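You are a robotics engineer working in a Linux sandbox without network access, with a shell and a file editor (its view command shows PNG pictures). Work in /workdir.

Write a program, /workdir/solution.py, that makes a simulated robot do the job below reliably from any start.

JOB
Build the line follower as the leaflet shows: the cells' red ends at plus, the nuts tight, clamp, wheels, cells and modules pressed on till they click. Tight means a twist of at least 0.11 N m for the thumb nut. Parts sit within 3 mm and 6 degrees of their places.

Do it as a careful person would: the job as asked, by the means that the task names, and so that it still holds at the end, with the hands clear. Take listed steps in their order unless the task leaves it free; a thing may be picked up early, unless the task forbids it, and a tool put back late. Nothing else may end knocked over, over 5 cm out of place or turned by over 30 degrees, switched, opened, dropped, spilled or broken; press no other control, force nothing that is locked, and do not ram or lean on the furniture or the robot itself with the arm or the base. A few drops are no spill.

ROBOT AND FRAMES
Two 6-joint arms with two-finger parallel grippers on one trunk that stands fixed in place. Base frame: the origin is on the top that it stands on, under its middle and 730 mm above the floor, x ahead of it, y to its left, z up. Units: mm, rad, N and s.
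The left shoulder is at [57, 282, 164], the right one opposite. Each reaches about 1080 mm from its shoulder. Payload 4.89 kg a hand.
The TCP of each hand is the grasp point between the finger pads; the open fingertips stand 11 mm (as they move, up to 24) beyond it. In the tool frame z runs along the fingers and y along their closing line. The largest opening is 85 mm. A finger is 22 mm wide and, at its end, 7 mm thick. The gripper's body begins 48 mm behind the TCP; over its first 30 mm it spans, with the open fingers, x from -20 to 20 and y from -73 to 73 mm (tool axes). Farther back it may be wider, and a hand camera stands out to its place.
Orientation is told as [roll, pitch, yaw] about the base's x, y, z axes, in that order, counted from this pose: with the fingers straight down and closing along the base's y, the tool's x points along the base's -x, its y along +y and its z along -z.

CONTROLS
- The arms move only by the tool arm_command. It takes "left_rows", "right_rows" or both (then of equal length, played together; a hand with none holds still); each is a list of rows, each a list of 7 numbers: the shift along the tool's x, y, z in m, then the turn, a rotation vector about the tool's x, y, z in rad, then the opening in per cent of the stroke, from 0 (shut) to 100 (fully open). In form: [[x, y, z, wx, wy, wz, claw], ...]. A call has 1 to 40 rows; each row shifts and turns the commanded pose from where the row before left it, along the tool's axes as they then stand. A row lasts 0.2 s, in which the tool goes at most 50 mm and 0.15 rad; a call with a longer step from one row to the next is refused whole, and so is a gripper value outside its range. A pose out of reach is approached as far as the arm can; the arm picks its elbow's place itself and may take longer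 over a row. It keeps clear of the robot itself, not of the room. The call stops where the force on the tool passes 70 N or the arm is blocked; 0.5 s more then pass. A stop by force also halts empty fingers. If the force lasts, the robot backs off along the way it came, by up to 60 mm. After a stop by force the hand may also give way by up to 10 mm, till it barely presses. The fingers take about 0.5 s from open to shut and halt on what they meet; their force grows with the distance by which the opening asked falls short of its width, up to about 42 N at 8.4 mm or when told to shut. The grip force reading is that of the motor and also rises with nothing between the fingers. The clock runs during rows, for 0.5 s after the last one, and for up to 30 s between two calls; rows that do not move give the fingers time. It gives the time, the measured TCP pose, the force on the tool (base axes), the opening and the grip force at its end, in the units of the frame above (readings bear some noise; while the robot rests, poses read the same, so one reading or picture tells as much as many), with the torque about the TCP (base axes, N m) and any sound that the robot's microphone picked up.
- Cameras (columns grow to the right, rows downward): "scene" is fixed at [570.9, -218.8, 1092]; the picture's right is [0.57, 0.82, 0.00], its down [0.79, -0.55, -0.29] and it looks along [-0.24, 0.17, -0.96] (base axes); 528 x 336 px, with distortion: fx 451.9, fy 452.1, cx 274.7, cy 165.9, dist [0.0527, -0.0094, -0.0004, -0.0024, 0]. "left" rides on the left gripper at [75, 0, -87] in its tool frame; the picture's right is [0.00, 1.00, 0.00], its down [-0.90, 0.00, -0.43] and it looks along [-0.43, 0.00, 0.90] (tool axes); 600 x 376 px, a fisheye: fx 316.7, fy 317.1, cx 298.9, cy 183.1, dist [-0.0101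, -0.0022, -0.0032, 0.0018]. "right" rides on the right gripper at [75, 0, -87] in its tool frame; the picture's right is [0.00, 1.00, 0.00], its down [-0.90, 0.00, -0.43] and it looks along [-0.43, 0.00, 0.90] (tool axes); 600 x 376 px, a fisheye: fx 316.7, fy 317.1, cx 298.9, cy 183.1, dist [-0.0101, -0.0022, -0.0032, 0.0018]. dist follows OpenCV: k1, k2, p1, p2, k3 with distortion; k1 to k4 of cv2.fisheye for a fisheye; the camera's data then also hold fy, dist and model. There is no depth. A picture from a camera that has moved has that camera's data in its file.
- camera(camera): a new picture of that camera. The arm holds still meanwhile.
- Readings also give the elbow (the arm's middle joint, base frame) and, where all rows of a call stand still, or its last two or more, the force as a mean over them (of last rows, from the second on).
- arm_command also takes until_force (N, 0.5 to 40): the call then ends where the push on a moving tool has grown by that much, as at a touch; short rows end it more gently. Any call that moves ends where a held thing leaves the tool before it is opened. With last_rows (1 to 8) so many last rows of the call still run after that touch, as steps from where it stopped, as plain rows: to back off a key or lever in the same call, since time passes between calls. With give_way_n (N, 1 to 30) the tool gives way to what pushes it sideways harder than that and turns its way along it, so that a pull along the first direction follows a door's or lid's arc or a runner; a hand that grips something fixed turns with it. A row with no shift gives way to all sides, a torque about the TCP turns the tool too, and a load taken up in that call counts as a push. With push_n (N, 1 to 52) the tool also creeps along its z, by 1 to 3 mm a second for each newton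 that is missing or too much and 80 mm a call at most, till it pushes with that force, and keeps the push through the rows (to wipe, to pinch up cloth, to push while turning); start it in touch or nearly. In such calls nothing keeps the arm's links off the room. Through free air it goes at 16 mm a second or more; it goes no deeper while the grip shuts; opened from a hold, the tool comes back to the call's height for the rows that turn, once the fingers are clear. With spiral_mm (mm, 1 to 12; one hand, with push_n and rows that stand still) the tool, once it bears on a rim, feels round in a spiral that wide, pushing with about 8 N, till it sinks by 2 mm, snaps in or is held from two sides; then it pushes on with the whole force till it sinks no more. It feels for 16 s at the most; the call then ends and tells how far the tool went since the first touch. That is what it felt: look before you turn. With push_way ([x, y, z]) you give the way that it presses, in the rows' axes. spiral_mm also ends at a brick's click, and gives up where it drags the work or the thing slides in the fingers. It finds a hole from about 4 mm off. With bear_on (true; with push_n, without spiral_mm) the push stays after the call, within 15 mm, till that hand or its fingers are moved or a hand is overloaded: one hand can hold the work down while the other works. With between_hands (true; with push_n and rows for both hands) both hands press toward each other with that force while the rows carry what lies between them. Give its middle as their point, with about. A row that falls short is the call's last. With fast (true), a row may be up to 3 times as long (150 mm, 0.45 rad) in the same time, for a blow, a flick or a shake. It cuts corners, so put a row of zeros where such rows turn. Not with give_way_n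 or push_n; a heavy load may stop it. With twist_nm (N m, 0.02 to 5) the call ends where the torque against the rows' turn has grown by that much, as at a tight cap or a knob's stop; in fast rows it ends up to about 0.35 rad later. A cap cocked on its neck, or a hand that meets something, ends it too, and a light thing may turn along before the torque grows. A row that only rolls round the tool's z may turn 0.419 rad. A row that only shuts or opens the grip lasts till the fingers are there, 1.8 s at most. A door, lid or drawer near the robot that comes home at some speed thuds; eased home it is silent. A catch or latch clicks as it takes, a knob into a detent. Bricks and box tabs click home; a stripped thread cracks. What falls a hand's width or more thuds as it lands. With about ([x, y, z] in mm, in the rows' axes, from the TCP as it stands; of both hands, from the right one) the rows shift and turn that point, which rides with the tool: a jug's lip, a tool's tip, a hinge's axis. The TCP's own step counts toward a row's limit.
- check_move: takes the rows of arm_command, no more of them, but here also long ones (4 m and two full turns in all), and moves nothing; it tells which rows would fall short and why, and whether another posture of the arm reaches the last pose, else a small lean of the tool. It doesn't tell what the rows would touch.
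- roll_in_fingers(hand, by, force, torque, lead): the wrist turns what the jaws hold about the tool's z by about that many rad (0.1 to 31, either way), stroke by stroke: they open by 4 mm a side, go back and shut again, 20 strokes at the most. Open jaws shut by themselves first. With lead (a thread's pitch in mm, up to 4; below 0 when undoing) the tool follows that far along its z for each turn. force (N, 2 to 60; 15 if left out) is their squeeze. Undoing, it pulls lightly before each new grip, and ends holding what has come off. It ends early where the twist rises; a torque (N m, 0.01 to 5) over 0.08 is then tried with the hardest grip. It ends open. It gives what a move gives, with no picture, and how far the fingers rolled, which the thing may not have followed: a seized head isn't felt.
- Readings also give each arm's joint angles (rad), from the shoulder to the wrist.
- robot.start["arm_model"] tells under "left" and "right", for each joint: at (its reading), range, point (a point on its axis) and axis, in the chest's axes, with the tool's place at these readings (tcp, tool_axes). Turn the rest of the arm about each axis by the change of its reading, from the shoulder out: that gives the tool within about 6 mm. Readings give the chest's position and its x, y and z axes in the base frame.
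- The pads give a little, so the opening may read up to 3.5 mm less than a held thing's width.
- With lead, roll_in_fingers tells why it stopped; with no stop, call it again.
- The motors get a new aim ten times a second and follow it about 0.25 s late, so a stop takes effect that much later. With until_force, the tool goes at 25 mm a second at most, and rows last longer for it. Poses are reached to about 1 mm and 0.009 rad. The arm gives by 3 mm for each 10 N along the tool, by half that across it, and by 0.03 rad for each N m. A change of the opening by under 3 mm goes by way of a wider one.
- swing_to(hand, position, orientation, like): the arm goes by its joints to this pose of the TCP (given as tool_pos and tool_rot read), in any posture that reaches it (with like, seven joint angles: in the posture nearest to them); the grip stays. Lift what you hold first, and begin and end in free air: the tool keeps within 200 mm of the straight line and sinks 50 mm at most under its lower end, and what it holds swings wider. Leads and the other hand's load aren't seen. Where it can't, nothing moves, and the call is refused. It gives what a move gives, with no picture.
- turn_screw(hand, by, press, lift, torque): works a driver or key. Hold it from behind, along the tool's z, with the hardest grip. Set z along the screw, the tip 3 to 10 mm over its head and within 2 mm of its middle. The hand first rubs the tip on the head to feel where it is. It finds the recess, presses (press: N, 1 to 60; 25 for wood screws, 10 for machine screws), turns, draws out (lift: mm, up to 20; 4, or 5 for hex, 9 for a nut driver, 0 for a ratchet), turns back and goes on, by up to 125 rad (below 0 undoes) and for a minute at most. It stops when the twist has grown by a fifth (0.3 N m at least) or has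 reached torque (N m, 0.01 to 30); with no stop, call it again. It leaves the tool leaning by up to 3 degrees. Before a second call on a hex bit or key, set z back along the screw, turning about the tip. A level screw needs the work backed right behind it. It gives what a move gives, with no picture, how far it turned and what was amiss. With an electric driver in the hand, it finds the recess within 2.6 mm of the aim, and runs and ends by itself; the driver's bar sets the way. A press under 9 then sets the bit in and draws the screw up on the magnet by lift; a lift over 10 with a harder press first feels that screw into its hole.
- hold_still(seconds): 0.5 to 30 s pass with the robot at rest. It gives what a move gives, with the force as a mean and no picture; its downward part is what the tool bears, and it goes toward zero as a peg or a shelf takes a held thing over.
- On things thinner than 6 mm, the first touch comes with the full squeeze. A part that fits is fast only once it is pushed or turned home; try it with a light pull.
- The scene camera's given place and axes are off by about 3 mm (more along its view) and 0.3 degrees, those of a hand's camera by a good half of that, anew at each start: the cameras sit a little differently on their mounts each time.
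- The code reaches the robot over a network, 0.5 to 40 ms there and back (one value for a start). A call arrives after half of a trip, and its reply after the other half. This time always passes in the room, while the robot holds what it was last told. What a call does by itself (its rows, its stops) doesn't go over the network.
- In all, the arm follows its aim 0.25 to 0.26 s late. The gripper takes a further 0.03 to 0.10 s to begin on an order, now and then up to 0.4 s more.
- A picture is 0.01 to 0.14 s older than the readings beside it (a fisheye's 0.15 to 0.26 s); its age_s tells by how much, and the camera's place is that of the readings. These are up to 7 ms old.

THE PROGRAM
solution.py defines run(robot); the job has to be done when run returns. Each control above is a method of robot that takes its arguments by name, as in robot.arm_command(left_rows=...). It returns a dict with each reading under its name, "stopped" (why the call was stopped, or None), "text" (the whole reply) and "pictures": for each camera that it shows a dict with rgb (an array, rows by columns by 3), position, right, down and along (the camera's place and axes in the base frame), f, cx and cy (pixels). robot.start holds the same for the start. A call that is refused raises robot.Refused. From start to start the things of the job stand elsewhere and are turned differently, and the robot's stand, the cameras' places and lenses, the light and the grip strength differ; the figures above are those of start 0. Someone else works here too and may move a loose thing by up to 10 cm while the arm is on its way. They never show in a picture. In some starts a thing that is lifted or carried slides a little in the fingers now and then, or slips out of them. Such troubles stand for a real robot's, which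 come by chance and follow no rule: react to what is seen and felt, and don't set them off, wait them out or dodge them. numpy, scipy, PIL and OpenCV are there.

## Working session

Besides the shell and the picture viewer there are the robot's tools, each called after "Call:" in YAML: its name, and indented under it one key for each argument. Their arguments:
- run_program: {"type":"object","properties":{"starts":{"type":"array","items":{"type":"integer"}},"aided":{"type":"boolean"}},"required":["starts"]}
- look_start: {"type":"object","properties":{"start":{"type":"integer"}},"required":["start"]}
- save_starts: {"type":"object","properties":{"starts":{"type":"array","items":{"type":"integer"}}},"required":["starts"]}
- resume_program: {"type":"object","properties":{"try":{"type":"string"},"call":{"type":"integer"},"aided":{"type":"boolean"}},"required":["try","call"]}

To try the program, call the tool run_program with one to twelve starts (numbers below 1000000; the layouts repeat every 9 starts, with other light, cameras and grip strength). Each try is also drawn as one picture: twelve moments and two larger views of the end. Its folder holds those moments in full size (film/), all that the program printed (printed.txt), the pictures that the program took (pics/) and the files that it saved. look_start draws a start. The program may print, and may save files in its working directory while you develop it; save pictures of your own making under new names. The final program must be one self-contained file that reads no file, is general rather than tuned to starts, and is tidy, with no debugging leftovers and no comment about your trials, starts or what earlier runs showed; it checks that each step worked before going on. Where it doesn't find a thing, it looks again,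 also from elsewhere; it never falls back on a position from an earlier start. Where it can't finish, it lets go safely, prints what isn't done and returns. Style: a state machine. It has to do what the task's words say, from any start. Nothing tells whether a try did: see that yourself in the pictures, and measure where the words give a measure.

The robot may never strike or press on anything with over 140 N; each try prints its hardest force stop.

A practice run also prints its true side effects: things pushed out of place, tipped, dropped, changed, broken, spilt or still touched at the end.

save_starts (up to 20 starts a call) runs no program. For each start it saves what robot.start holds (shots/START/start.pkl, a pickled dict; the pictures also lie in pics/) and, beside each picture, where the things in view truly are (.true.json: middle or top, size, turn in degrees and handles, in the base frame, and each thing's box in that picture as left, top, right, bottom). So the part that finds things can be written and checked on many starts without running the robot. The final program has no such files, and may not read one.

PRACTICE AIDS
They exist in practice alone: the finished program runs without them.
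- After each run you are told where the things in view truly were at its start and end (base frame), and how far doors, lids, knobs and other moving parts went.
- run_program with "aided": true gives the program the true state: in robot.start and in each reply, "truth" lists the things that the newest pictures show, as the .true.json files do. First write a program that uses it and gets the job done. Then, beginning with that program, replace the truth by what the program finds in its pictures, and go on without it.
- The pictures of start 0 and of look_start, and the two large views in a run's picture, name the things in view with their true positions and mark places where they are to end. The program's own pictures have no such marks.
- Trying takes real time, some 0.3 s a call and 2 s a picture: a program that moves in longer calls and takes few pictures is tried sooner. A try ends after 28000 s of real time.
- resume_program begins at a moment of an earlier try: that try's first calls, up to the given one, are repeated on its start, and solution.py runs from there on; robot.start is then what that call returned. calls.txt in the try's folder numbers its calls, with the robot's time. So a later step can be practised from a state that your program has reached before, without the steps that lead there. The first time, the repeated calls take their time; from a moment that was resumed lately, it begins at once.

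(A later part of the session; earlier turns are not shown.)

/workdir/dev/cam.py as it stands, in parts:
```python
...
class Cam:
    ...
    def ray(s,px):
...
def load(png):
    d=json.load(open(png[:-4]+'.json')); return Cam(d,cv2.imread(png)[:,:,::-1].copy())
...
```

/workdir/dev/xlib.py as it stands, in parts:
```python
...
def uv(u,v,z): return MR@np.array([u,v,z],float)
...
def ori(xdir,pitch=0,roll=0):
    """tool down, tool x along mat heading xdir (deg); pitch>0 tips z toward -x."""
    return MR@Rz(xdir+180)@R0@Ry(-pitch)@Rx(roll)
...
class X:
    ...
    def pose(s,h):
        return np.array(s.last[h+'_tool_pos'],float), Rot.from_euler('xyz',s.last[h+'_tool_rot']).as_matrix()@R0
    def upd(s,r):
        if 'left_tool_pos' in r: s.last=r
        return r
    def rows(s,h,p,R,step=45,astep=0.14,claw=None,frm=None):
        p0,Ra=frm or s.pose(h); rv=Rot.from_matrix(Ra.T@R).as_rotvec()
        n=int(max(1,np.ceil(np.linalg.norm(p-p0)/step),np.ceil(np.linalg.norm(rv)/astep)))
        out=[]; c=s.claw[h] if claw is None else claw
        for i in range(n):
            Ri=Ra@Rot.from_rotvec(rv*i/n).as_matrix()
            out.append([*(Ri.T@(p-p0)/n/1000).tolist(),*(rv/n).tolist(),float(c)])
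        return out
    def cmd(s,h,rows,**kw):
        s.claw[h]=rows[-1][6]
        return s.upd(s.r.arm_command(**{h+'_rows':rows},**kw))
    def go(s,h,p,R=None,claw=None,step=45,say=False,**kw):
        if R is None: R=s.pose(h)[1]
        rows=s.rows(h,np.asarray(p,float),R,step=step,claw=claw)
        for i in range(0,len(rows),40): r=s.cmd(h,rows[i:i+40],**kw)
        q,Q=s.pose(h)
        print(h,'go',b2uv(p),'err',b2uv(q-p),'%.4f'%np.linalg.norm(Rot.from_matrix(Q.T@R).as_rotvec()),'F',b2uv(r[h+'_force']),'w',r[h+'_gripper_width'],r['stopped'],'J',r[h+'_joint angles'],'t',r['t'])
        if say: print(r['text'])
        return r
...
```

Call:
run_program:
  starts: [0]

```text
start 0: the program ran to its end; ended at 71 s after 90 calls; force stops 0; side effects: none; picture: runs/004_start0/film.png
truly, at the start (base frame, mm): drive motor middle [203.0, -171.0, 20.0], turned 135.0 degrees; drive motor middle [482.0, 108.0, 20.0], turned 135.0 degrees; top deck middle [81.0, -209.0, 17.0], turned 45.0 degrees; deck pillar middle [173.0, -350.0, 27.0], turned 45.0 degrees; deck pillar middle [210.0, -313.0, 27.0], turned 45.0 degrees; deck pillar middle [247.0, -276.0, 27.0], turned 45.0 degrees; deck pillar middle [284.0, -240.0, 27.0], turned 45.0 degrees; motor clamp middle [468.0, 281.0, 14.0], turned 45.0 degrees; drive wheel middle [125.0, -100.0, 37.0], turned 135.0 degrees; drive wheel middle [411.0, 186.0, 37.0], turned 135.0 degrees; robot cell middle [508.0, 242.0, 18.0], turned 45.0 degrees; robot cell middle [547.0, 203.0, 18.0], turned -135.0 degrees; line sensor middle [336.0, -187.0, 15.0], turned 45.0 degrees; thumb nut middle [562.0, 18.0, 16.0], turned 45.0 degrees; thumb nut middle [599.0, 54.0, 16.0], turned 45.0 degrees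; thumb nut middle [636.0, 91.0, 16.0], turned 45.0 degrees
truly, at the end (base frame, mm): drive motor middle [203.0, -171.0, 20.0], turned 135.0 degrees; drive motor middle [482.0, 108.0, 20.0], turned 135.0 degrees; top deck middle [81.0, -209.0, 17.0], turned 45.0 degrees; deck pillar middle [173.0, -350.0, 27.0], turned 45.0 degrees; deck pillar middle [210.0, -313.0, 27.0], turned 45.0 degrees; deck pillar middle [247.0, -276.0, 27.0], turned 45.0 degrees; deck pillar middle [284.0, -240.0, 27.0], turned 45.0 degrees; motor clamp middle [468.0, 281.0, 14.0], turned 45.0 degrees; drive wheel middle [125.0, -100.0, 37.0], turned 135.0 degrees; drive wheel middle [411.0, 186.0, 37.0], turned 135.0 degrees; robot cell middle [508.0, 242.0, 18.0], turned 45.0 degrees; robot cell middle [547.0, 203.0, 18.0], turned -135.0 degrees; line sensor middle [336.0, -187.0, 15.0], turned 45.0 degrees; thumb nut middle [562.0, 18.0, 16.0], turned 45.0 degrees; thumb nut middle [599.0, 54.0, 16.0], turned 45.0 degrees; thumb nut middle [636.0, 91.0, 16.0], turned 45.0 degrees
 [-0.49  0.64 -0.2 ] w 85.2 None J [0.88, 0.915, 0.0, 0.969, 1.885, 1.573, 0.098] t 52.6
   PIC clamp 28
right go [ 400. -260.  200.] err [ 1.42 -3.82  0.9 ] 0.0117 F [-0.07 -0.21  0.  ] w 85.2 None J [0.693, 0.414, 0.0, 1.44, 1.85, 1.562, -1.67] t 55.5
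right go [ 530.   -158.39   75.08] err [ 0.12  0.49 -1.38] 0.0074 F [ 0.85 -0.    0.5 ] w 85.2 None J [0.717, 0.84, 0.0, 1.124, 1.929, 1.141, -1.648] t 57.3
   PIC clamp 29
right go [ 530.   -241.39   79.08] err [ 0.47 -0.16 -0.78] 0.0050 F [0.14 0.85 0.4 ] w 85.2 None J [0.607, 0.822, 0.0, 1.136, 1.874, 1.138, -1.768] t 58.2
   PIC cell 30
right go [ 530.   -336.39   76.08] err [-1.08 -0.62  0.92] 0.0049 F [-0.14  0.   -0.5 ] w 85.2 None J [0.489, 0.827, 0.0, 1.114, 1.808, 1.157, -1.895] t 59.4
   PIC ctl 31
right go [ 422.   -185.39   98.08] err [-1.27  0.69  0.22] 0.0067 F [-1.56  0.85  1.7 ] w 85.2 None J [0.663, 0.562, 0.0, 1.548, 2.059, 1.138, -1.702] t 61.0
   PIC wheelL 32
right go [ 417.   -290.39   81.08] err [ 1.25 -1.01  0.12] 0.0066 F [-0.07  0.07 -1.3 ] w 85.2 None J [0.504, 0.574, 0.0, 1.555, 1.997, 1.15, -1.876] t 62.1
   PIC motorL 33
right go [ 410.   -411.39   77.08] err [ 0.4   1.41 -0.58] 0.0075 F [0.28 0.28 0.6 ] w 85.2 None J [0.335, 0.599, 0.0, 1.504, 1.895, 1.18, -2.066] t 63.3
   PIC nut 34
right go [ 410.   -356.39   76.08] err [ 0.48  0.22 -1.18] 0.0089 F [-0.42 -0.71 -0.5 ] w 85.2 None J [0.41, 0.574, 0.0, 1.562, 1.974, 1.171, -1.977] t 64.2
   PIC drv 35
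right go [ 335.   -396.39   81.08] err [-0.33 -0.94  1.02] 0.0098 F [ 0.71 -0.28 -0.8 ] w 85.2 None J [0.297, 0.431, 0.0, 1.763, 1.983, 1.182, -2.1] t 65.2
   PIC us 36
right go [ 105.   -396.39   76.08] err [ 0.78 -1.43  1.62] 0.0032 F [ 0.14 -1.56  0.5 ] w 85.2 None J [0.021, -0.038, 0.0, 2.335, 1.984, 1.264, -2.386] t 67.0
   PIC sensor 37
right go [  31.   -396.39   88.08] err [-0.59 -0.02  0.12] 0.0032 F [-0.64  0.49 -0.3 ] w 85.2 None J [-0.145, -0.267, 0.0, 2.468, 1.843, 1.318, -2.55] t 67.9
   PIC pillar 38
right go [  23.   -290.39   81.08] err [-0.23 -0.66  2.32] 0.0104 F [-0.49 -0.64 -0.4 ] w 85.2 None J [0.108, -0.403, 0.0, 2.58, 1.887, 1.244, -2.3] t 69.1
   PIC motorR 39
right go [  18.   -185.39   98.08] err [ 0.46  1.19 -1.08] 0.0092 F [ 0.64 -0.92 -0.5 ] w 85.2 None J [0.473, -0.445, 0.0, 2.604, 2.023, 1.155, -1.904] t 70.4
   PIC wheelR 40
right go [ -60.   -231.39   78.08] err [32.92 19.33  8.42] 0.0071 F [ 0.21  0.49 -0.4 ] w 85.2 None J [0.262, -0.686, 0.0, 2.691, 1.78, 1.189, -2.136] t 71.3
   PIC deck 41
```

```bash
cd /workdir; cat > dev/mont.py <<'EOF'
import sys,glob,cv2,numpy as np
def mont(files,out,cols=3,sc=1.0,crop=None):
    ims=[]
    for f in files:
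        im=cv2.imread(f)
        if crop: im=im[crop[1]:crop[3],crop[0]:crop[2]]
        if sc!=1: im=cv2.resize(im,None,fx=sc,fy=sc,interpolation=cv2.INTER_CUBIC if sc>1 else cv2.INTER_AREA)
        im=np.ascontiguousarray(im)
        cv2.putText(im,f.split('/')[-1][:-4],(3,14),0,0.5,(255,0,255),1); ims.append(im)
    H=max(i.shape[0] for i in ims);W=max(i.shape[1] for i in ims)
    ims=[cv2.copyMakeBorder(i,0,H-i.shape[0],0,W-i.shape[1],0) for i in ims]
    while len(ims)%cols: ims.append(np.zeros_like(ims[0]))
    cv2.imwrite(out,np.vstack([np.hstack(ims[i:i+cols]) for i in range(0,len(ims),cols)]))
def pics(run,cam='*'):
    d=glob.glob(f'/workdir/runs/{run:03d}_*')[0]
    return [f for f in sorted(glob.glob(d+f'/pics/*_{cam}.png')) if not f.split('/')[-1].startswith('000')]
EOF
python3 -c "
import sys; sys.path.insert(0,'dev')
from mont import *
p=pics(4); print([f[-13:-10] for f in p])
mont(p[:6],'v/a.png',2,1.4)
mont(p[6:12],'v/b.png',2,1.4)
"; grep -v PIC runs/004_start0/printed.txt | cut -c1-75 | head -24
```

```text
['006', '008', '010', '012', '015', '017', '021', '023', '025', '027', '030', '032', '037', '039', '041', '043', '047', '049', '051', '053', '056', '058', '060', '063', '065', '067', '069', '071', '075', '077', '079', '082', '084', '086', '088', '090', '093', '095', '097', '099', '101']
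right go [ 260. -500.  280.] err [0.99 0.71 0.9 ] 0.0029 F [ 0.71 -0.14  0.
left go [ 650. -100.  400.] err [-10.56   3.34  -4.6 ] 0.0028 F [-0.28  0.4
right go [ 220. -260.  200.] err [ 0.33  0.92 -2.4 ] 0.0026 F [-0.42  0.   
right go [ 221.9  -190.     96.51] err [-0.22 -0.57  0.39] 0.0035 F [-0.49 
right go [ 221.9  -245.     96.51] err [-0.65 -0.01  1.69] 0.0075 F [-1.48 
right go [ 221.9  -300.     96.51] err [-0.08 -1.3   0.09] 0.0079 F [ 0.21 
right go [ 249.67 -245.    109.48] err [-0.48  1.47 -0.68] 0.0048 F [-0.57 
right go [ 193.61 -190.     91.08] err [-0.08  0.14  0.32] 0.0037 F [-0.99 
right go [ 193.61 -300.     91.08] err [-0.08 -0.45  0.42] 0.0019 F [-0.92 
right go [ 220. -260.  200.] err [0.12 0.14 0.1 ] 0.0018 F [ 0.85  0.42 -0.
right go [ 220.   -188.1    96.51] err [0.55 0.08 0.89] 0.0036 F [-0.49 -0.
right go [ 220.   -243.1    96.51] err [-0.94 -0.43 -0.31] 0.0058 F [-0.21 
right go [ 220.   -298.1    96.51] err [ 0.62  0.27 -1.31] 0.0055 F [0.71 0
right go [ 220.   -215.33  109.48] err [-0.3   1.01 -0.08] 0.0114 F [-0.92 
right go [ 220.   -216.39   91.08] err [-0.16  0.22 -0.48] 0.0057 F [0.35 0
right go [ 220.   -326.39   91.08] err [-1.08 -1.99 -0.78] 0.0076 F [-0.71 
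right go [ 220. -260.  200.] err [0.12 1.69 0.3 ] 0.0078 F [-0.14 -0.42 -0.
right go [ 220. -260.  200.] err [0.62 0.21 0.1 ] 0.0053 F [-0.21  0.78 -0.
right go [ 220.   -191.9    96.51] err [-0.23  0.27  1.29] 0.0128 F [-0.85 
right go [ 220.   -246.9    96.51] err [ 0.33 -0.87 -0.81] 0.0128 F [-0.64 
right go [ 220.   -301.9    96.51] err [-0.87 -0.53 -0.91] 0.0020 F [-0.42 
right go [ 220.   -274.67  109.48] err [0.76 0.74 1.22] 0.0024 F [ 0.35 -0.
right go [ 220. -260.  200.] err [-0.02 -0.   -0.5 ] 0.0026 F [ 0.42 -0.28 
right go [ 115.5  -370.     63.45] err [ 0.25 -0.74  0.95] 0.0050 F [ 0.28 
```

View /workdir/v/a.png

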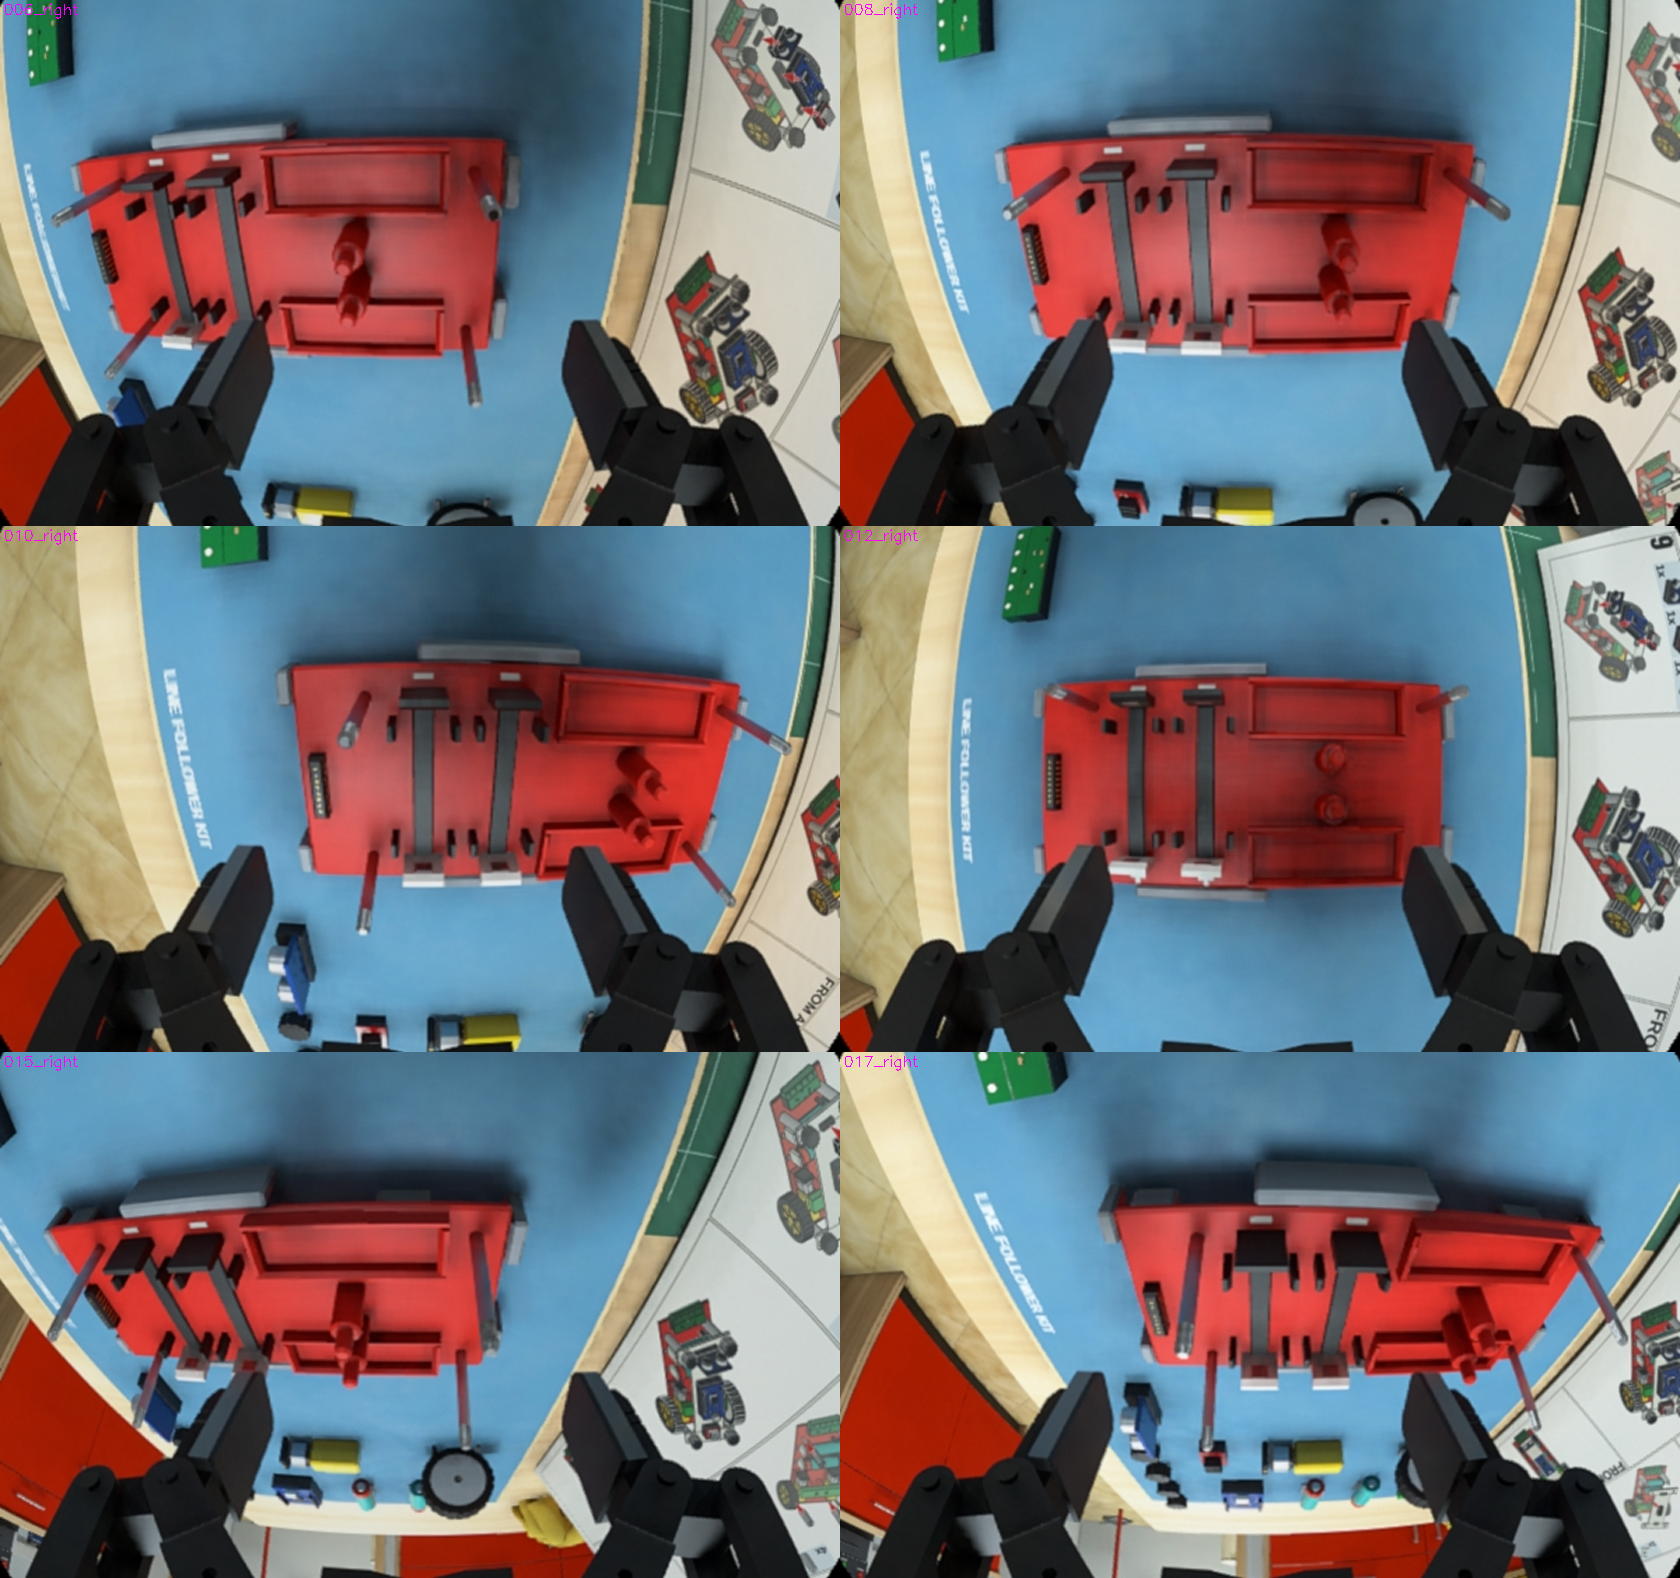

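View /workdir/v/b.png

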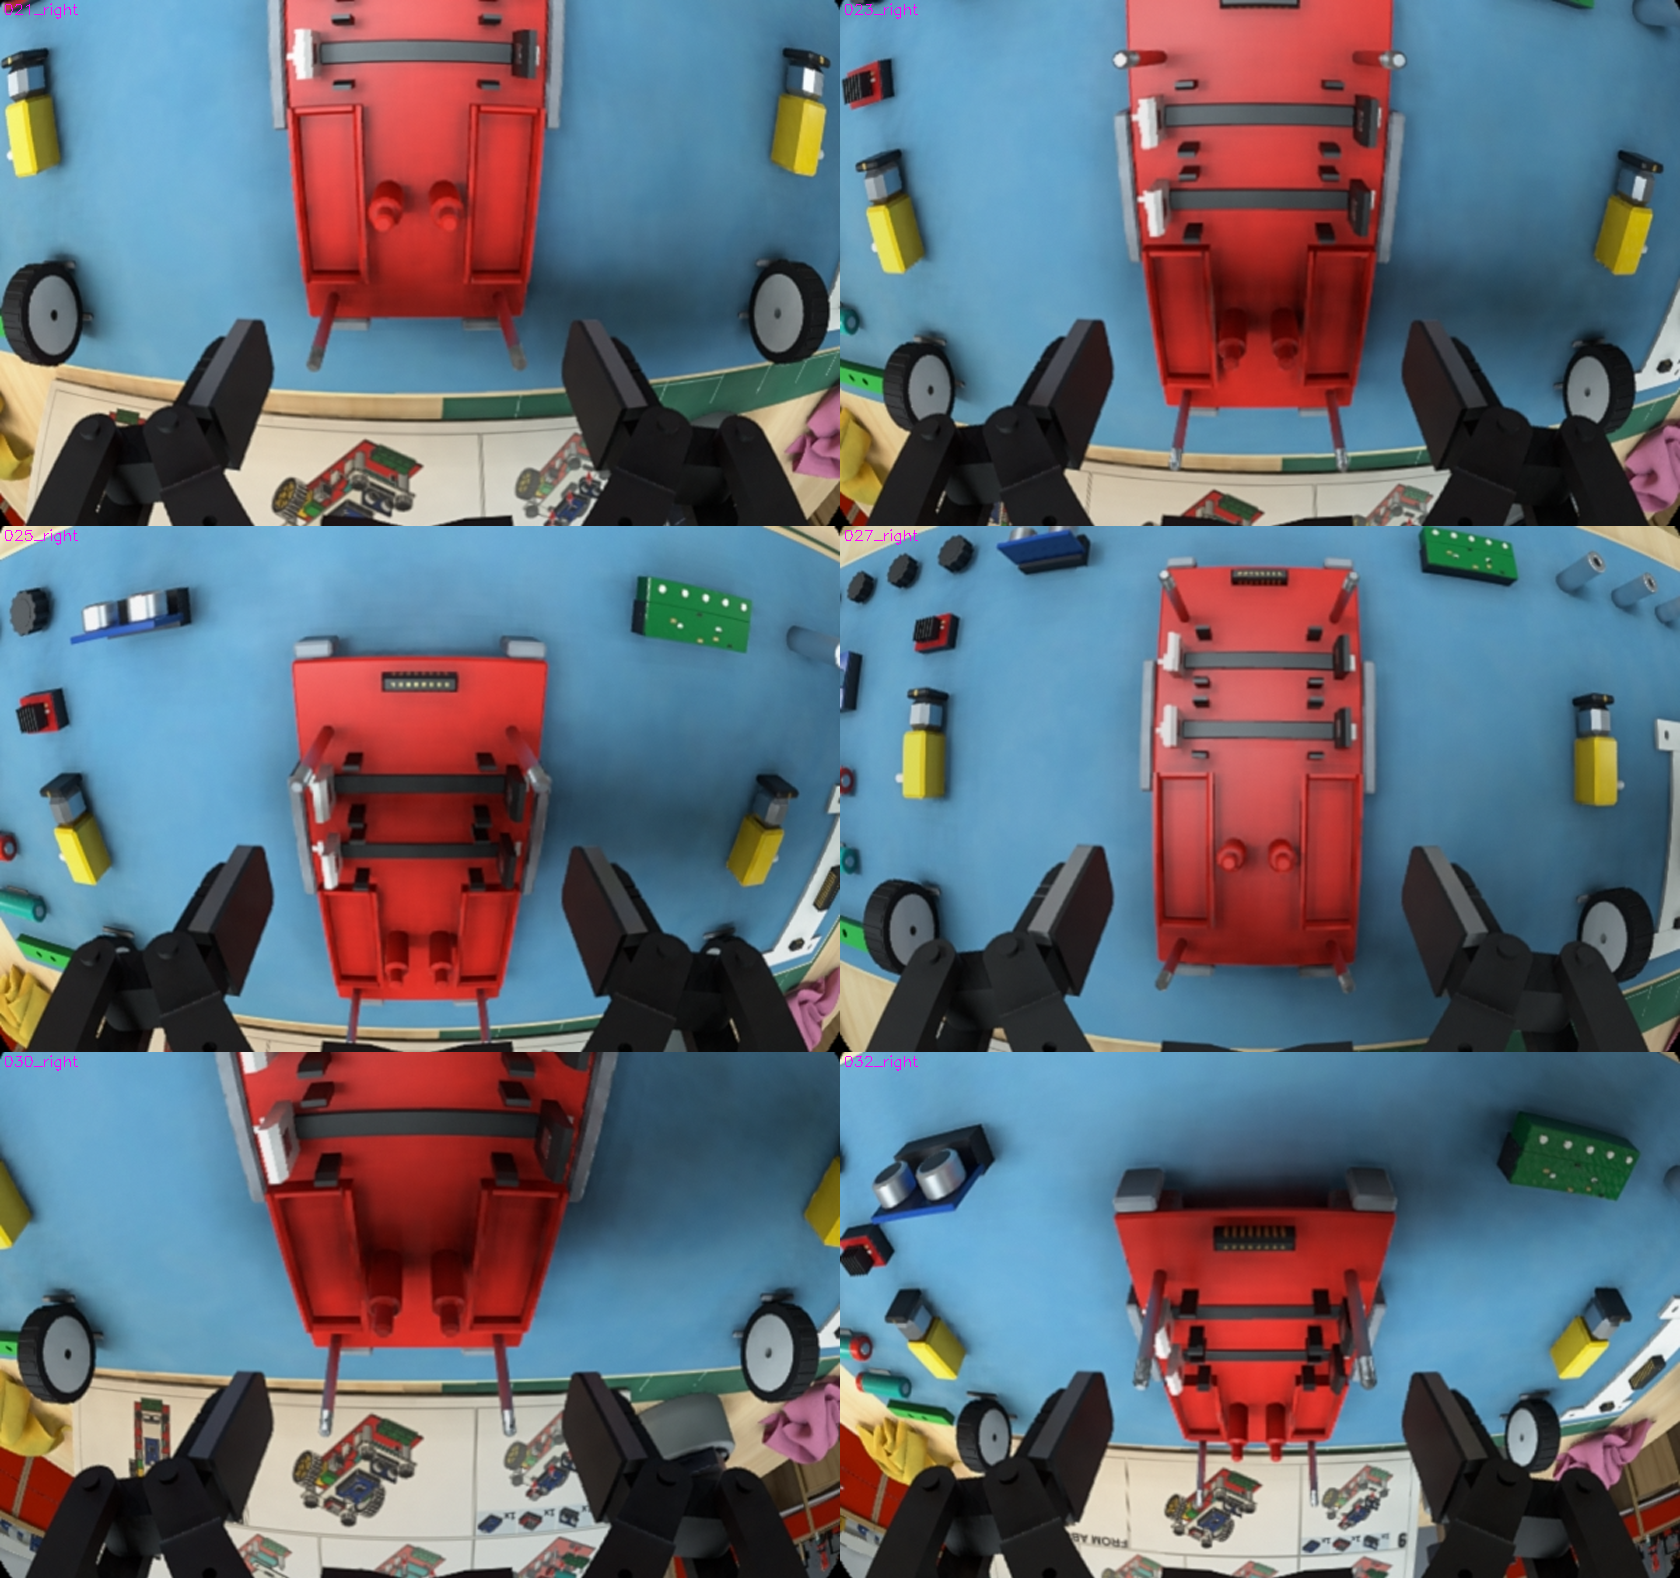

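```bash
cd /workdir; python3 -c "
import sys; sys.path.insert(0,'dev')
from mont import *
p=pics(4)
mont(p[16:28],'v/a.png',4,2,(200,90,400,270))
mont(p[28:40],'v/b.png',4,2,(200,90,400,270))
"
```

```text
(no output)
```

View /workdir/v/a.png

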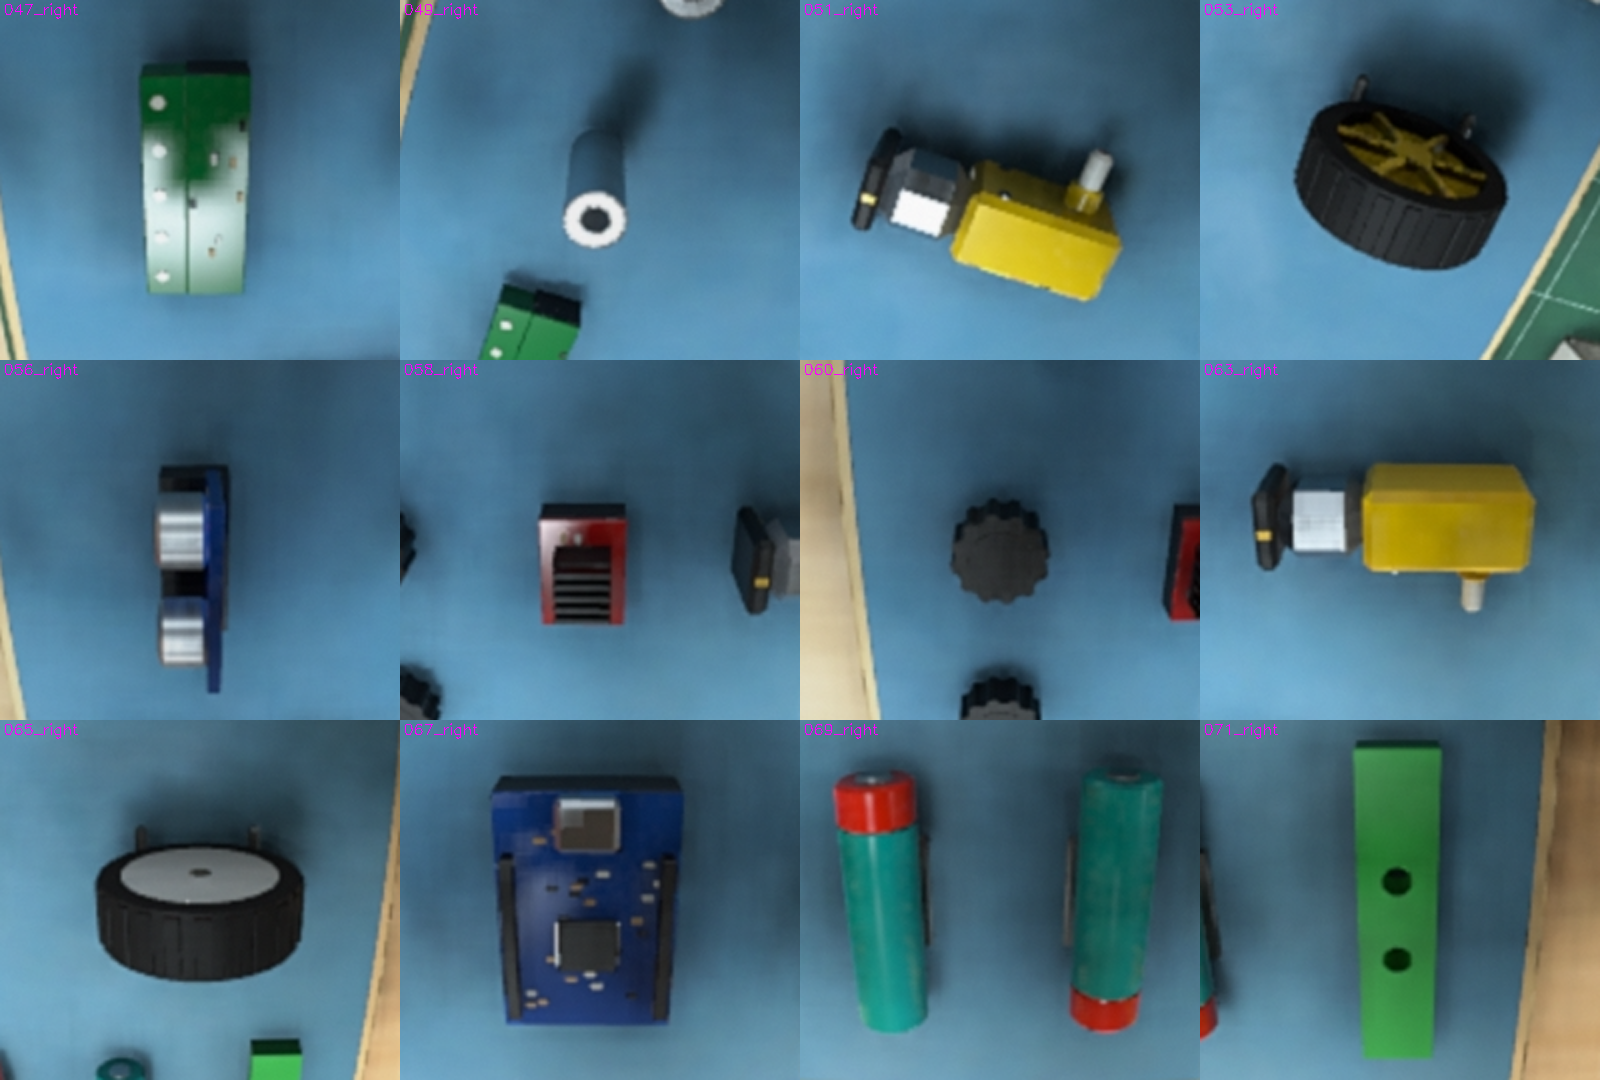

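View /workdir/v/b.png

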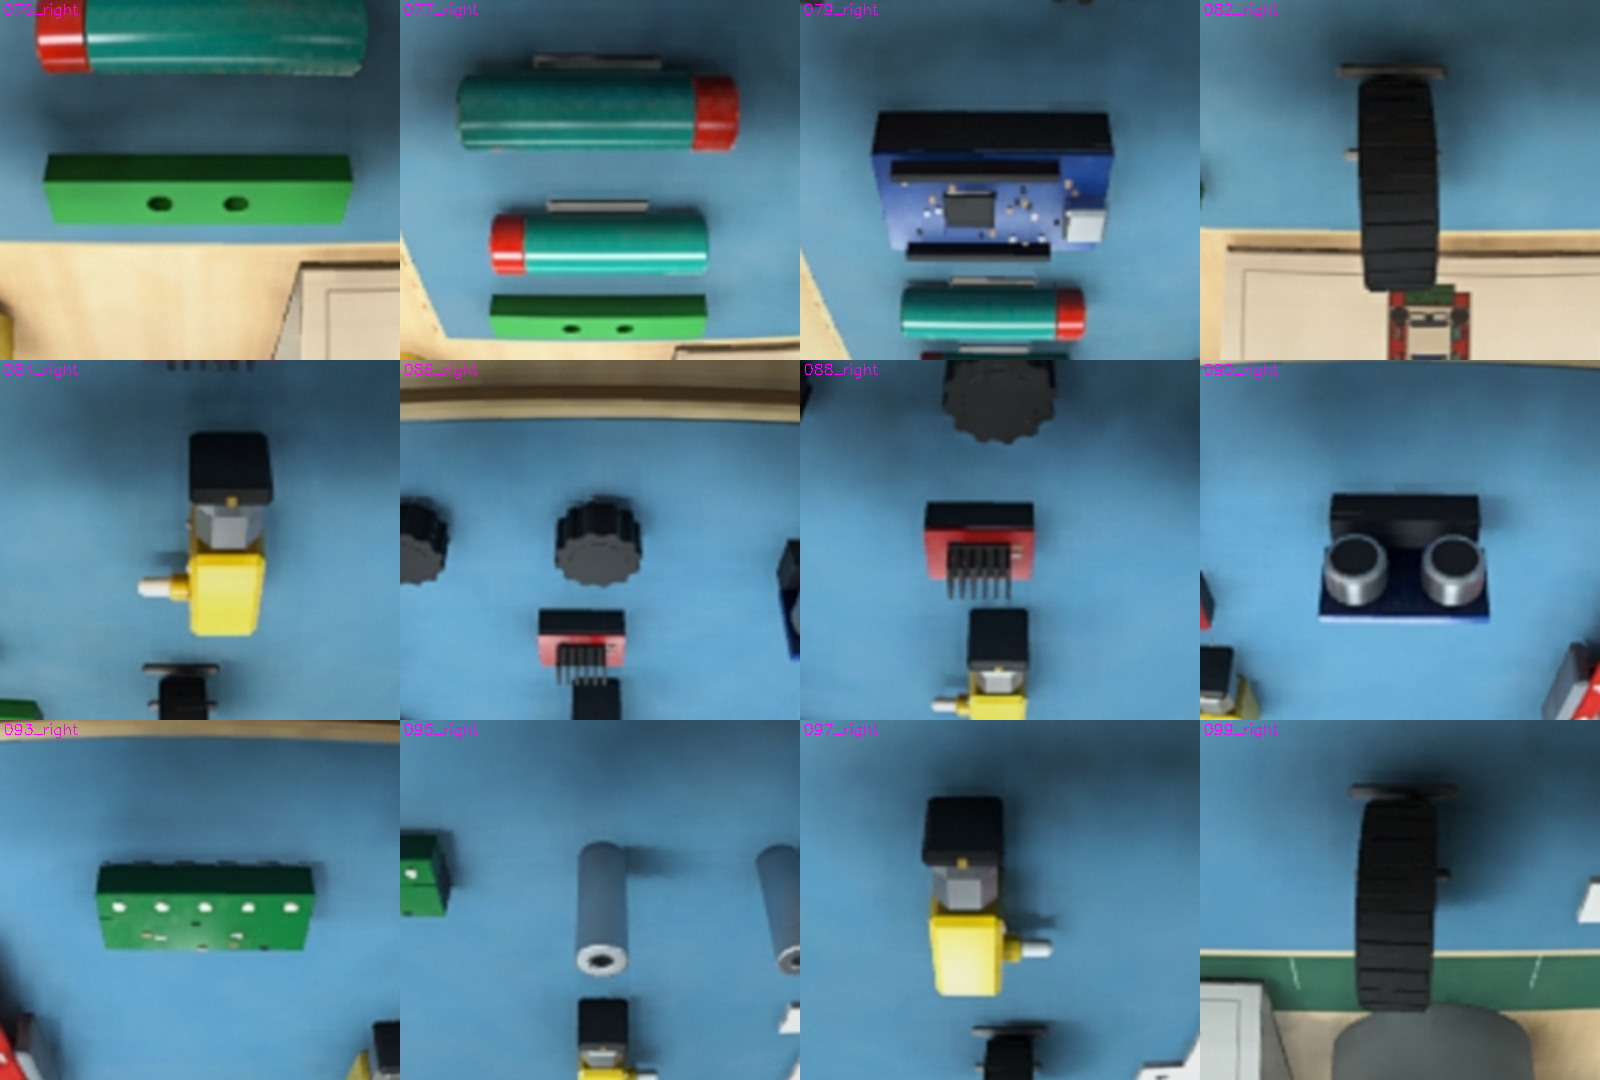

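```bash
cd /workdir; cat > dev/ba.py <<'EOF'
import sys; sys.path.insert(0,'/workdir/dev')
from cam import *; from mont import pics
from scipy.optimize import least_squares
from scipy.spatial.transform import Rotation as Rot
import itertools,copy
np.set_printoptions(precision=3,suppress=True,linewidth=150)
def corr(c,d):
    c=copy.copy(c); c.pos=c.pos+c.R.T@d[:3]; c.R=Rot.from_rotvec(d[3:6]).as_matrix().T@c.R
    if len(d)>6: c.f=c.f*(1+d[6]); c.fy=c.fy*(1+d[6]); c.cx=c.cx+d[7]; c.cy=c.cy+d[8]
    return c
def ba(files,intr=False):
    cams=[load(f) for f in files]
    sift=cv2.SIFT_create(contrastThreshold=0.02,enable_precise_upscale=True)
    K=[]
    for c in cams:
        m=np.full(c.rgb.shape[:2],255,np.uint8); m[225:,:200]=0; m[225:,395:]=0; m[360:]=0
        k,d=sift.detectAndCompute(cv2.cvtColor(c.rgb,cv2.COLOR_RGB2GRAY),m); K.append((np.array([p.pt for p in k]),d))
    bf=cv2.BFMatcher(); M=[]
    for i,j in itertools.combinations(range(len(cams)),2):
        if np.linalg.norm(cams[i].pos-cams[j].pos)<20: continue
        ms=[a for a,b in bf.knnMatch(K[i][1],K[j][1],k=2) if a.distance<0.7*b.distance]
        if len(ms)<4: continue
        M.append((i,j,K[i][0][[a.queryIdx for a in ms]],K[j][0][[a.trainIdx for a in ms]]))
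    def res(d,M):
        cs=[corr(c,d) for c in cams]; out=[]
        for i,j,a,b in M:
            ra,rb=cs[i].ray(a),cs[j].ray(b); t=cs[j].pos-cs[i].pos; t/=np.linalg.norm(t)
            na=np.cross(t,ra); nb=np.cross(t,rb)
            out.append((na*rb).sum(1)/np.sqrt((na**2).sum(1)+(nb**2).sum(1))*317)
        return out
    n=9 if intr else 6
    r=res(np.zeros(n),M); M=[(i,j,a[abs(e)<5],b[abs(e)<5]) for (i,j,a,b),e in zip(M,r) if (abs(e)<5).sum()>3]
    s=least_squares(lambda d:np.concatenate(res(d,M)),np.zeros(n),loss='cauchy',f_scale=0.4,x_scale=[1,1,1,.003,.003,.003,.01,1,1][:n])
    r0=np.concatenate(res(np.zeros(n),M))
    print(len(r0),'med before',np.median(abs(r0)),'after',np.median(abs(s.fun)),s.x[:3],s.x[3:6]*1000,s.x[6:])
    print('sd',np.sqrt(np.diag(np.linalg.inv(s.jac.T@s.jac)))*0.3*np.array([1,1,1,1e3,1e3,1e3,1,1,1][:n]))
    return s.x
if __name__=='__main__':
    f=pics(3)+pics(4)
    ba(f); ba(f,True)
EOF
time python3 dev/ba.py
```

```text
14695 med before 0.8326616764343377 after 0.7104283456258308 [0.977 1.686 0.474] [ 2.034 -1.344 -4.206] []
sd [0.035 0.046 0.036 0.112 0.117 0.054]
14695 med before 0.8326616764343377 after 0.6574472720519231 [1.258 1.739 2.693] [ 5.594 14.823 -3.845] [-0.009  5.176 -0.828]
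sd [0.032 0.045 0.06  0.353 0.543 0.054 0.    0.162 0.115]
real	3m42.950s
user	3m0.727s
sys	0m6.465s
```

```bash
cd /workdir; cat > solution.py <<'EOF'
import sys; sys.path.insert(0,'/workdir/dev')
from xlib import *
def run(robot):
    x=X(robot)
    h='right'
    x.go(h,uv(260,-500,280),ori(180,0))
    R=ori(180,0); P=uv(220,-260,150)
    def rep(tag):
        p,Q=x.pose(h); print('   ',tag,x.last['t'],R.T@(p-P),Rot.from_matrix(R.T@Q).as_rotvec()*1000,x.last[h+'_force'])
    Z=[0,0,0,0,0,0,100]
    x.go(h,P,R); rep('end')
    for i in range(3):
        x.cmd(h,[Z]); rep('zero')
    x.upd(robot.hold_still(seconds=2)); rep('hold')
    for d in (0.2,0.2,0.2,0.5,0.5,1,1,-.2,-.2,-.5,-.5,-1,-1,3,-3):
        x.cmd(h,[[d/1000,0,0,0,0,0,100],Z,Z]); rep('dx %.1f'%d)
    for d in (0.2,0.2,0.5,1,-.2,-.5,-1):
        x.cmd(h,[[0,d/1000,0,0,0,0,100],Z,Z]); rep('dy %.1f'%d)
    for d in (2,2,5,10,-2,-5,-10):
        x.cmd(h,[[0,0,0,0,0,d/1000,100],Z,Z]); rep('wz %.1f'%d)
    for k in range(3):
        P=uv(220+40*k,-300+50*k,120+20*k); R=ori(180+20*k,0)
        x.cmd(h,x.rows(h,P,R)+[Z,Z]); rep('move')
        for i in range(4):
            x.cmd(h,x.rows(h,P,R)+[Z]); rep('fix')
EOF
```

```text
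(no output)
```

Call:
run_program:
  starts: [0]
  aided: true

```text
start 0: the program ran to its end; ended at 57 s after 50 calls; force stops 0; side effects: none; picture: runs/005_start0/film.png
truly, at the start (base frame, mm): drive motor middle [203.0, -171.0, 20.0], turned 135.0 degrees; drive motor middle [482.0, 108.0, 20.0], turned 135.0 degrees; top deck middle [81.0, -209.0, 17.0], turned 45.0 degrees; deck pillar middle [173.0, -350.0, 27.0], turned 45.0 degrees; deck pillar middle [210.0, -313.0, 27.0], turned 45.0 degrees; deck pillar middle [247.0, -276.0, 27.0], turned 45.0 degrees; deck pillar middle [284.0, -240.0, 27.0], turned 45.0 degrees; motor clamp middle [468.0, 281.0, 14.0], turned 45.0 degrees; drive wheel middle [125.0, -100.0, 37.0], turned 135.0 degrees; drive wheel middle [411.0, 186.0, 37.0], turned 135.0 degrees; robot cell middle [508.0, 242.0, 18.0], turned 45.0 degrees; robot cell middle [547.0, 203.0, 18.0], turned -135.0 degrees; line sensor middle [336.0, -187.0, 15.0], turned 45.0 degrees; thumb nut middle [562.0, 18.0, 16.0], turned 45.0 degrees; thumb nut middle [599.0, 54.0, 16.0], turned 45.0 degrees; thumb nut middle [636.0, 91.0, 16.0], turned 45.0 degrees
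truly, at the end (base frame, mm): drive motor middle [203.0, -171.0, 20.0], turned 135.0 degrees; drive motor middle [482.0, 108.0, 20.0], turned 135.0 degrees; top deck middle [81.0, -209.0, 17.0], turned 45.0 degrees; deck pillar middle [173.0, -350.0, 27.0], turned 45.0 degrees; deck pillar middle [210.0, -313.0, 27.0], turned 45.0 degrees; deck pillar middle [247.0, -276.0, 27.0], turned 45.0 degrees; deck pillar middle [284.0, -240.0, 27.0], turned 45.0 degrees; motor clamp middle [468.0, 281.0, 14.0], turned 45.0 degrees; drive wheel middle [125.0, -100.0, 37.0], turned 135.0 degrees; drive wheel middle [411.0, 186.0, 37.0], turned 135.0 degrees; robot cell middle [508.0, 242.0, 18.0], turned 45.0 degrees; robot cell middle [547.0, 203.0, 18.0], turned -135.0 degrees; line sensor middle [336.0, -187.0, 15.0], turned 45.0 degrees; thumb nut middle [562.0, 18.0, 16.0], turned 45.0 degrees; thumb nut middle [599.0, 54.0, 16.0], turned 45.0 degrees; thumb nut middle [636.0, 91.0, 16.0], turned 45.0 degrees
 -0.2 18.6 [ 4.62 -0.36  0.3 ] [ 0.   0.  -1.6] [-0.2, -0.7, 0.4]
    dx -0.5 19.7 [ 4.62 -0.36  0.3 ] [ 0.   0.  -1.6] [0.3, 0.1, -0.4]
    dx -0.5 20.8 [ 4.62 -0.36  0.3 ] [ 0.   0.  -1.6] [-0.8, 0.0, -0.9]
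    dx -1.0 21.9 [ 2.71 -0.71  1.3 ] [ 0.   0.  -1.6] [-0.1, -1.0, -1.2]
    dx -1.0 23.1 [ 1.93 -0.36  1.1 ] [ 0.   0.  -1.6] [-0.1, -0.1, 0.9]
    dx 3.0 24.2 [ 4.4  -0.85  0.6 ] [ 0.   0.  -1.6] [0.2, -0.4, -0.6]
    dx -3.0 25.3 [ 2.   -0.43  0.7 ] [ 0.   0.  -1.6] [-0.2, -0.7, -0.7]
    dy 0.2 26.5 [ 2.   -0.43  0.7 ] [ 0.   0.  -1.6] [-0.2, 0.2, -0.4]
    dy 0.2 27.6 [ 2.   -0.43  0.7 ] [ 0.   0.  -1.6] [-0.6, 0.5, 0.0]
    dy 0.5 28.7 [ 2.   -0.43  0.7 ] [ 0.   0.  -1.6] [0.4, -0.2, -0.1]
    dy 1.0 29.8 [1.79 1.06 0.8 ] [ 0.   0.  -1.6] [0.3, -0.4, 0.5]
    dy -0.2 31.0 [1.79 1.06 0.8 ] [ 0.   0.  -1.6] [0.3, -0.2, 0.9]
    dy -0.5 32.1 [1.43 0.14 0.8 ] [ 0.   0.  -1.6] [-0.4, 0.3, -0.5]
    dy -1.0 33.2 [ 1.15 -0.71  0.7 ] [ 0.   0.  -1.6] [-1.0, 0.4, -0.2]
    wz 2.0 34.3 [ 1.15 -0.71  0.7 ] [ 0.   0.  -1.6] [0.1, -0.5, -0.1]
    wz 2.0 35.5 [ 1.15 -0.71  0.7 ] [ 0.   0.  -1.6] [-0.7, -0.6, -0.1]
    wz 5.0 36.6 [ 1.15 -0.71  0.8 ] [0.  0.  6.4] [0.1, -0.5, -0.8]
    wz 10.0 37.7 [ 1.15 -0.71  0.8 ] [ 0.   0.  15.4] [-1.1, -0.1, 0.7]
    wz -2.0 38.9 [ 1.15 -0.71  0.8 ] [ 0.   0.  15.4] [0.4, -0.8, 0.8]
    wz -5.0 40.0 [ 1.15 -0.71  0.8 ] [ 0.   0.  15.4] [-0.1, -0.2, 0.2]
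    wz -10.0 41.1 [ 1.08 -0.64  0.8 ] [0.  0.  1.4] [-1.1, 0.0, -0.5]
    move 42.4 [1.08 0.61 0.3 ] [0.  0.  1.4] [0.5, 0.5, -0.3]
    fix 43.4 [-0.19 -0.1  -0.4 ] [0.  0.  1.4] [0.3, -0.4, 0.8]
    fix 44.3 [-0.19 -0.1  -0.3 ] [0.  0.  1.4] [-0.4, 0.5, -0.1]
    fix 45.2 [ 0.09 -0.1   0.4 ] [0.  0.  1.4] [-0.3, 0.4, -0.3]
    fix 46.1 [-0.19  0.05 -0.4 ] [-0.01 -2.   -6.6 ] [0.3, 0.5, -0.4]
    move 47.7 [ 0.49 -0.53  0.8 ] [-4.01  4.99  3.47] [0.0, -0.3, -0.3]
    fix 48.6 [-0.6  0.2 -0.1] [ 7.   -2.01 -3.53] [-0.3, -0.5, 0.6]
    fix 49.5 [-0.32 -0.15 -0.1 ] [-2.99  5.01 -3.53] [0.2, 0.8, -0.2]
    fix 50.4 [ 0.88  0.06 -0.2 ] [-1.99 -3.01  5.46] [-0.1, -0.2, -0.3]
    fix 51.4 [-0.32 -0.15 -0.1 ] [-1.99 -3.01  5.46] [0.1, -0.4, -0.4]
    move 52.9 [0.09 0.95 1.3 ] [ 4.01  2.98 -8.48] [-0.7, -0.5, 0.9]
    fix 53.8 [-0.15 -0.74 -0.2 ] [4.   3.   1.52] [0.9, 0.9, -0.2]
    fix 54.8 [-0.67  0.21 -0.3 ] [-5.   -2.    1.52] [0.8, 0.2, -0.7]
    fix 55.7 [ 0.6 -0.2 -0.1] [-5.   -2.    1.52] [-0.9, -0.3, 0.4]
    fix 56.6 [0.25 0.43 0.1 ] [3.   3.   1.53] [-0.5, 0.2, -0.1]
```

```bash
cd /workdir; head -18 runs/005_start0/printed.txt | cut -c1-150
```

```text
right go [ 260. -500.  280.] err [0.99 0.71 0.9 ] 0.0029 F [ 0.71 -0.14  0.1 ] w 85.2 None J [0.232, 0.086, 0.0, 1.651, 1.737, 1.569, -0.553] t 1.8
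right go [ 220. -260.  150.] err [-1.36 -1.35 -0.6 ] 0.0050 F [-0.07 -0.07  0.9 ] w 85.2 None J [0.668, 0.052, 0.0, 2.046, 2.098, 1.574, -0.119] t 3.7
    end 3.7 [ 1.36 -1.35  0.6 ] [5.  0.  0.4] [0.0, -0.1, 0.9]
    zero 4.5 [ 1.29 -1.98  0.4 ] [ 0.   0.  -1.6] [-0.4, 0.7, 0.2]
    zero 5.2 [ 1.22 -2.05  0.3 ] [ 0.   0.  -1.6] [-0.2, -0.5, 0.8]
    zero 5.9 [ 1.22 -2.05  0.4 ] [ 0.   0.  -1.6] [0.7, 0.7, -0.2]
    hold 8.4 [ 1.22 -2.05  0.4 ] [ 0.   0.  -1.6] [-0.4, 0.3, -0.4]
    dx 0.2 9.6 [ 1.22 -2.05  0.3 ] [ 0.   0.  -1.6] [0.4, -0.2, -0.7]
    dx 0.2 10.7 [ 2.35 -1.35  0.2 ] [ 0.   0.  -1.6] [0.2, -0.3, -0.5]
    dx 0.2 11.8 [ 2.35 -1.35  0.2 ] [ 0.   0.  -1.6] [0.5, 0.0, -0.2]
    dx 0.5 12.9 [ 2.35 -1.35  0.2 ] [ 0.   0.  -1.6] [0.2, 0.6, 0.5]
    dx 0.5 14.1 [ 3.41 -1.28  0.4 ] [ 0.   0.  -1.6] [0.7, -0.4, 0.3]
    dx 1.0 15.2 [ 4.4  -0.71  0.3 ] [ 0.   0.  -1.6] [0.1, -0.2, 0.2]
    dx 1.0 16.3 [ 5.25 -0.71  0.3 ] [ 0.   0.  -1.6] [-0.3, -0.3, 0.3]
    dx -0.2 17.4 [ 5.25 -0.71  0.3 ] [ 0.   0.  -1.6] [-0.3, 0.0, -0.4]
    dx -0.2 18.6 [ 4.62 -0.36  0.3 ] [ 0.   0.  -1.6] [-0.2, -0.7, 0.4]
    dx -0.5 19.7 [ 4.62 -0.36  0.3 ] [ 0.   0.  -1.6] [0.3, 0.1, -0.4]
    dx -0.5 20.8 [ 4.62 -0.36  0.3 ] [ 0.   0.  -1.6] [-0.8, 0.0, -0.9]
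```

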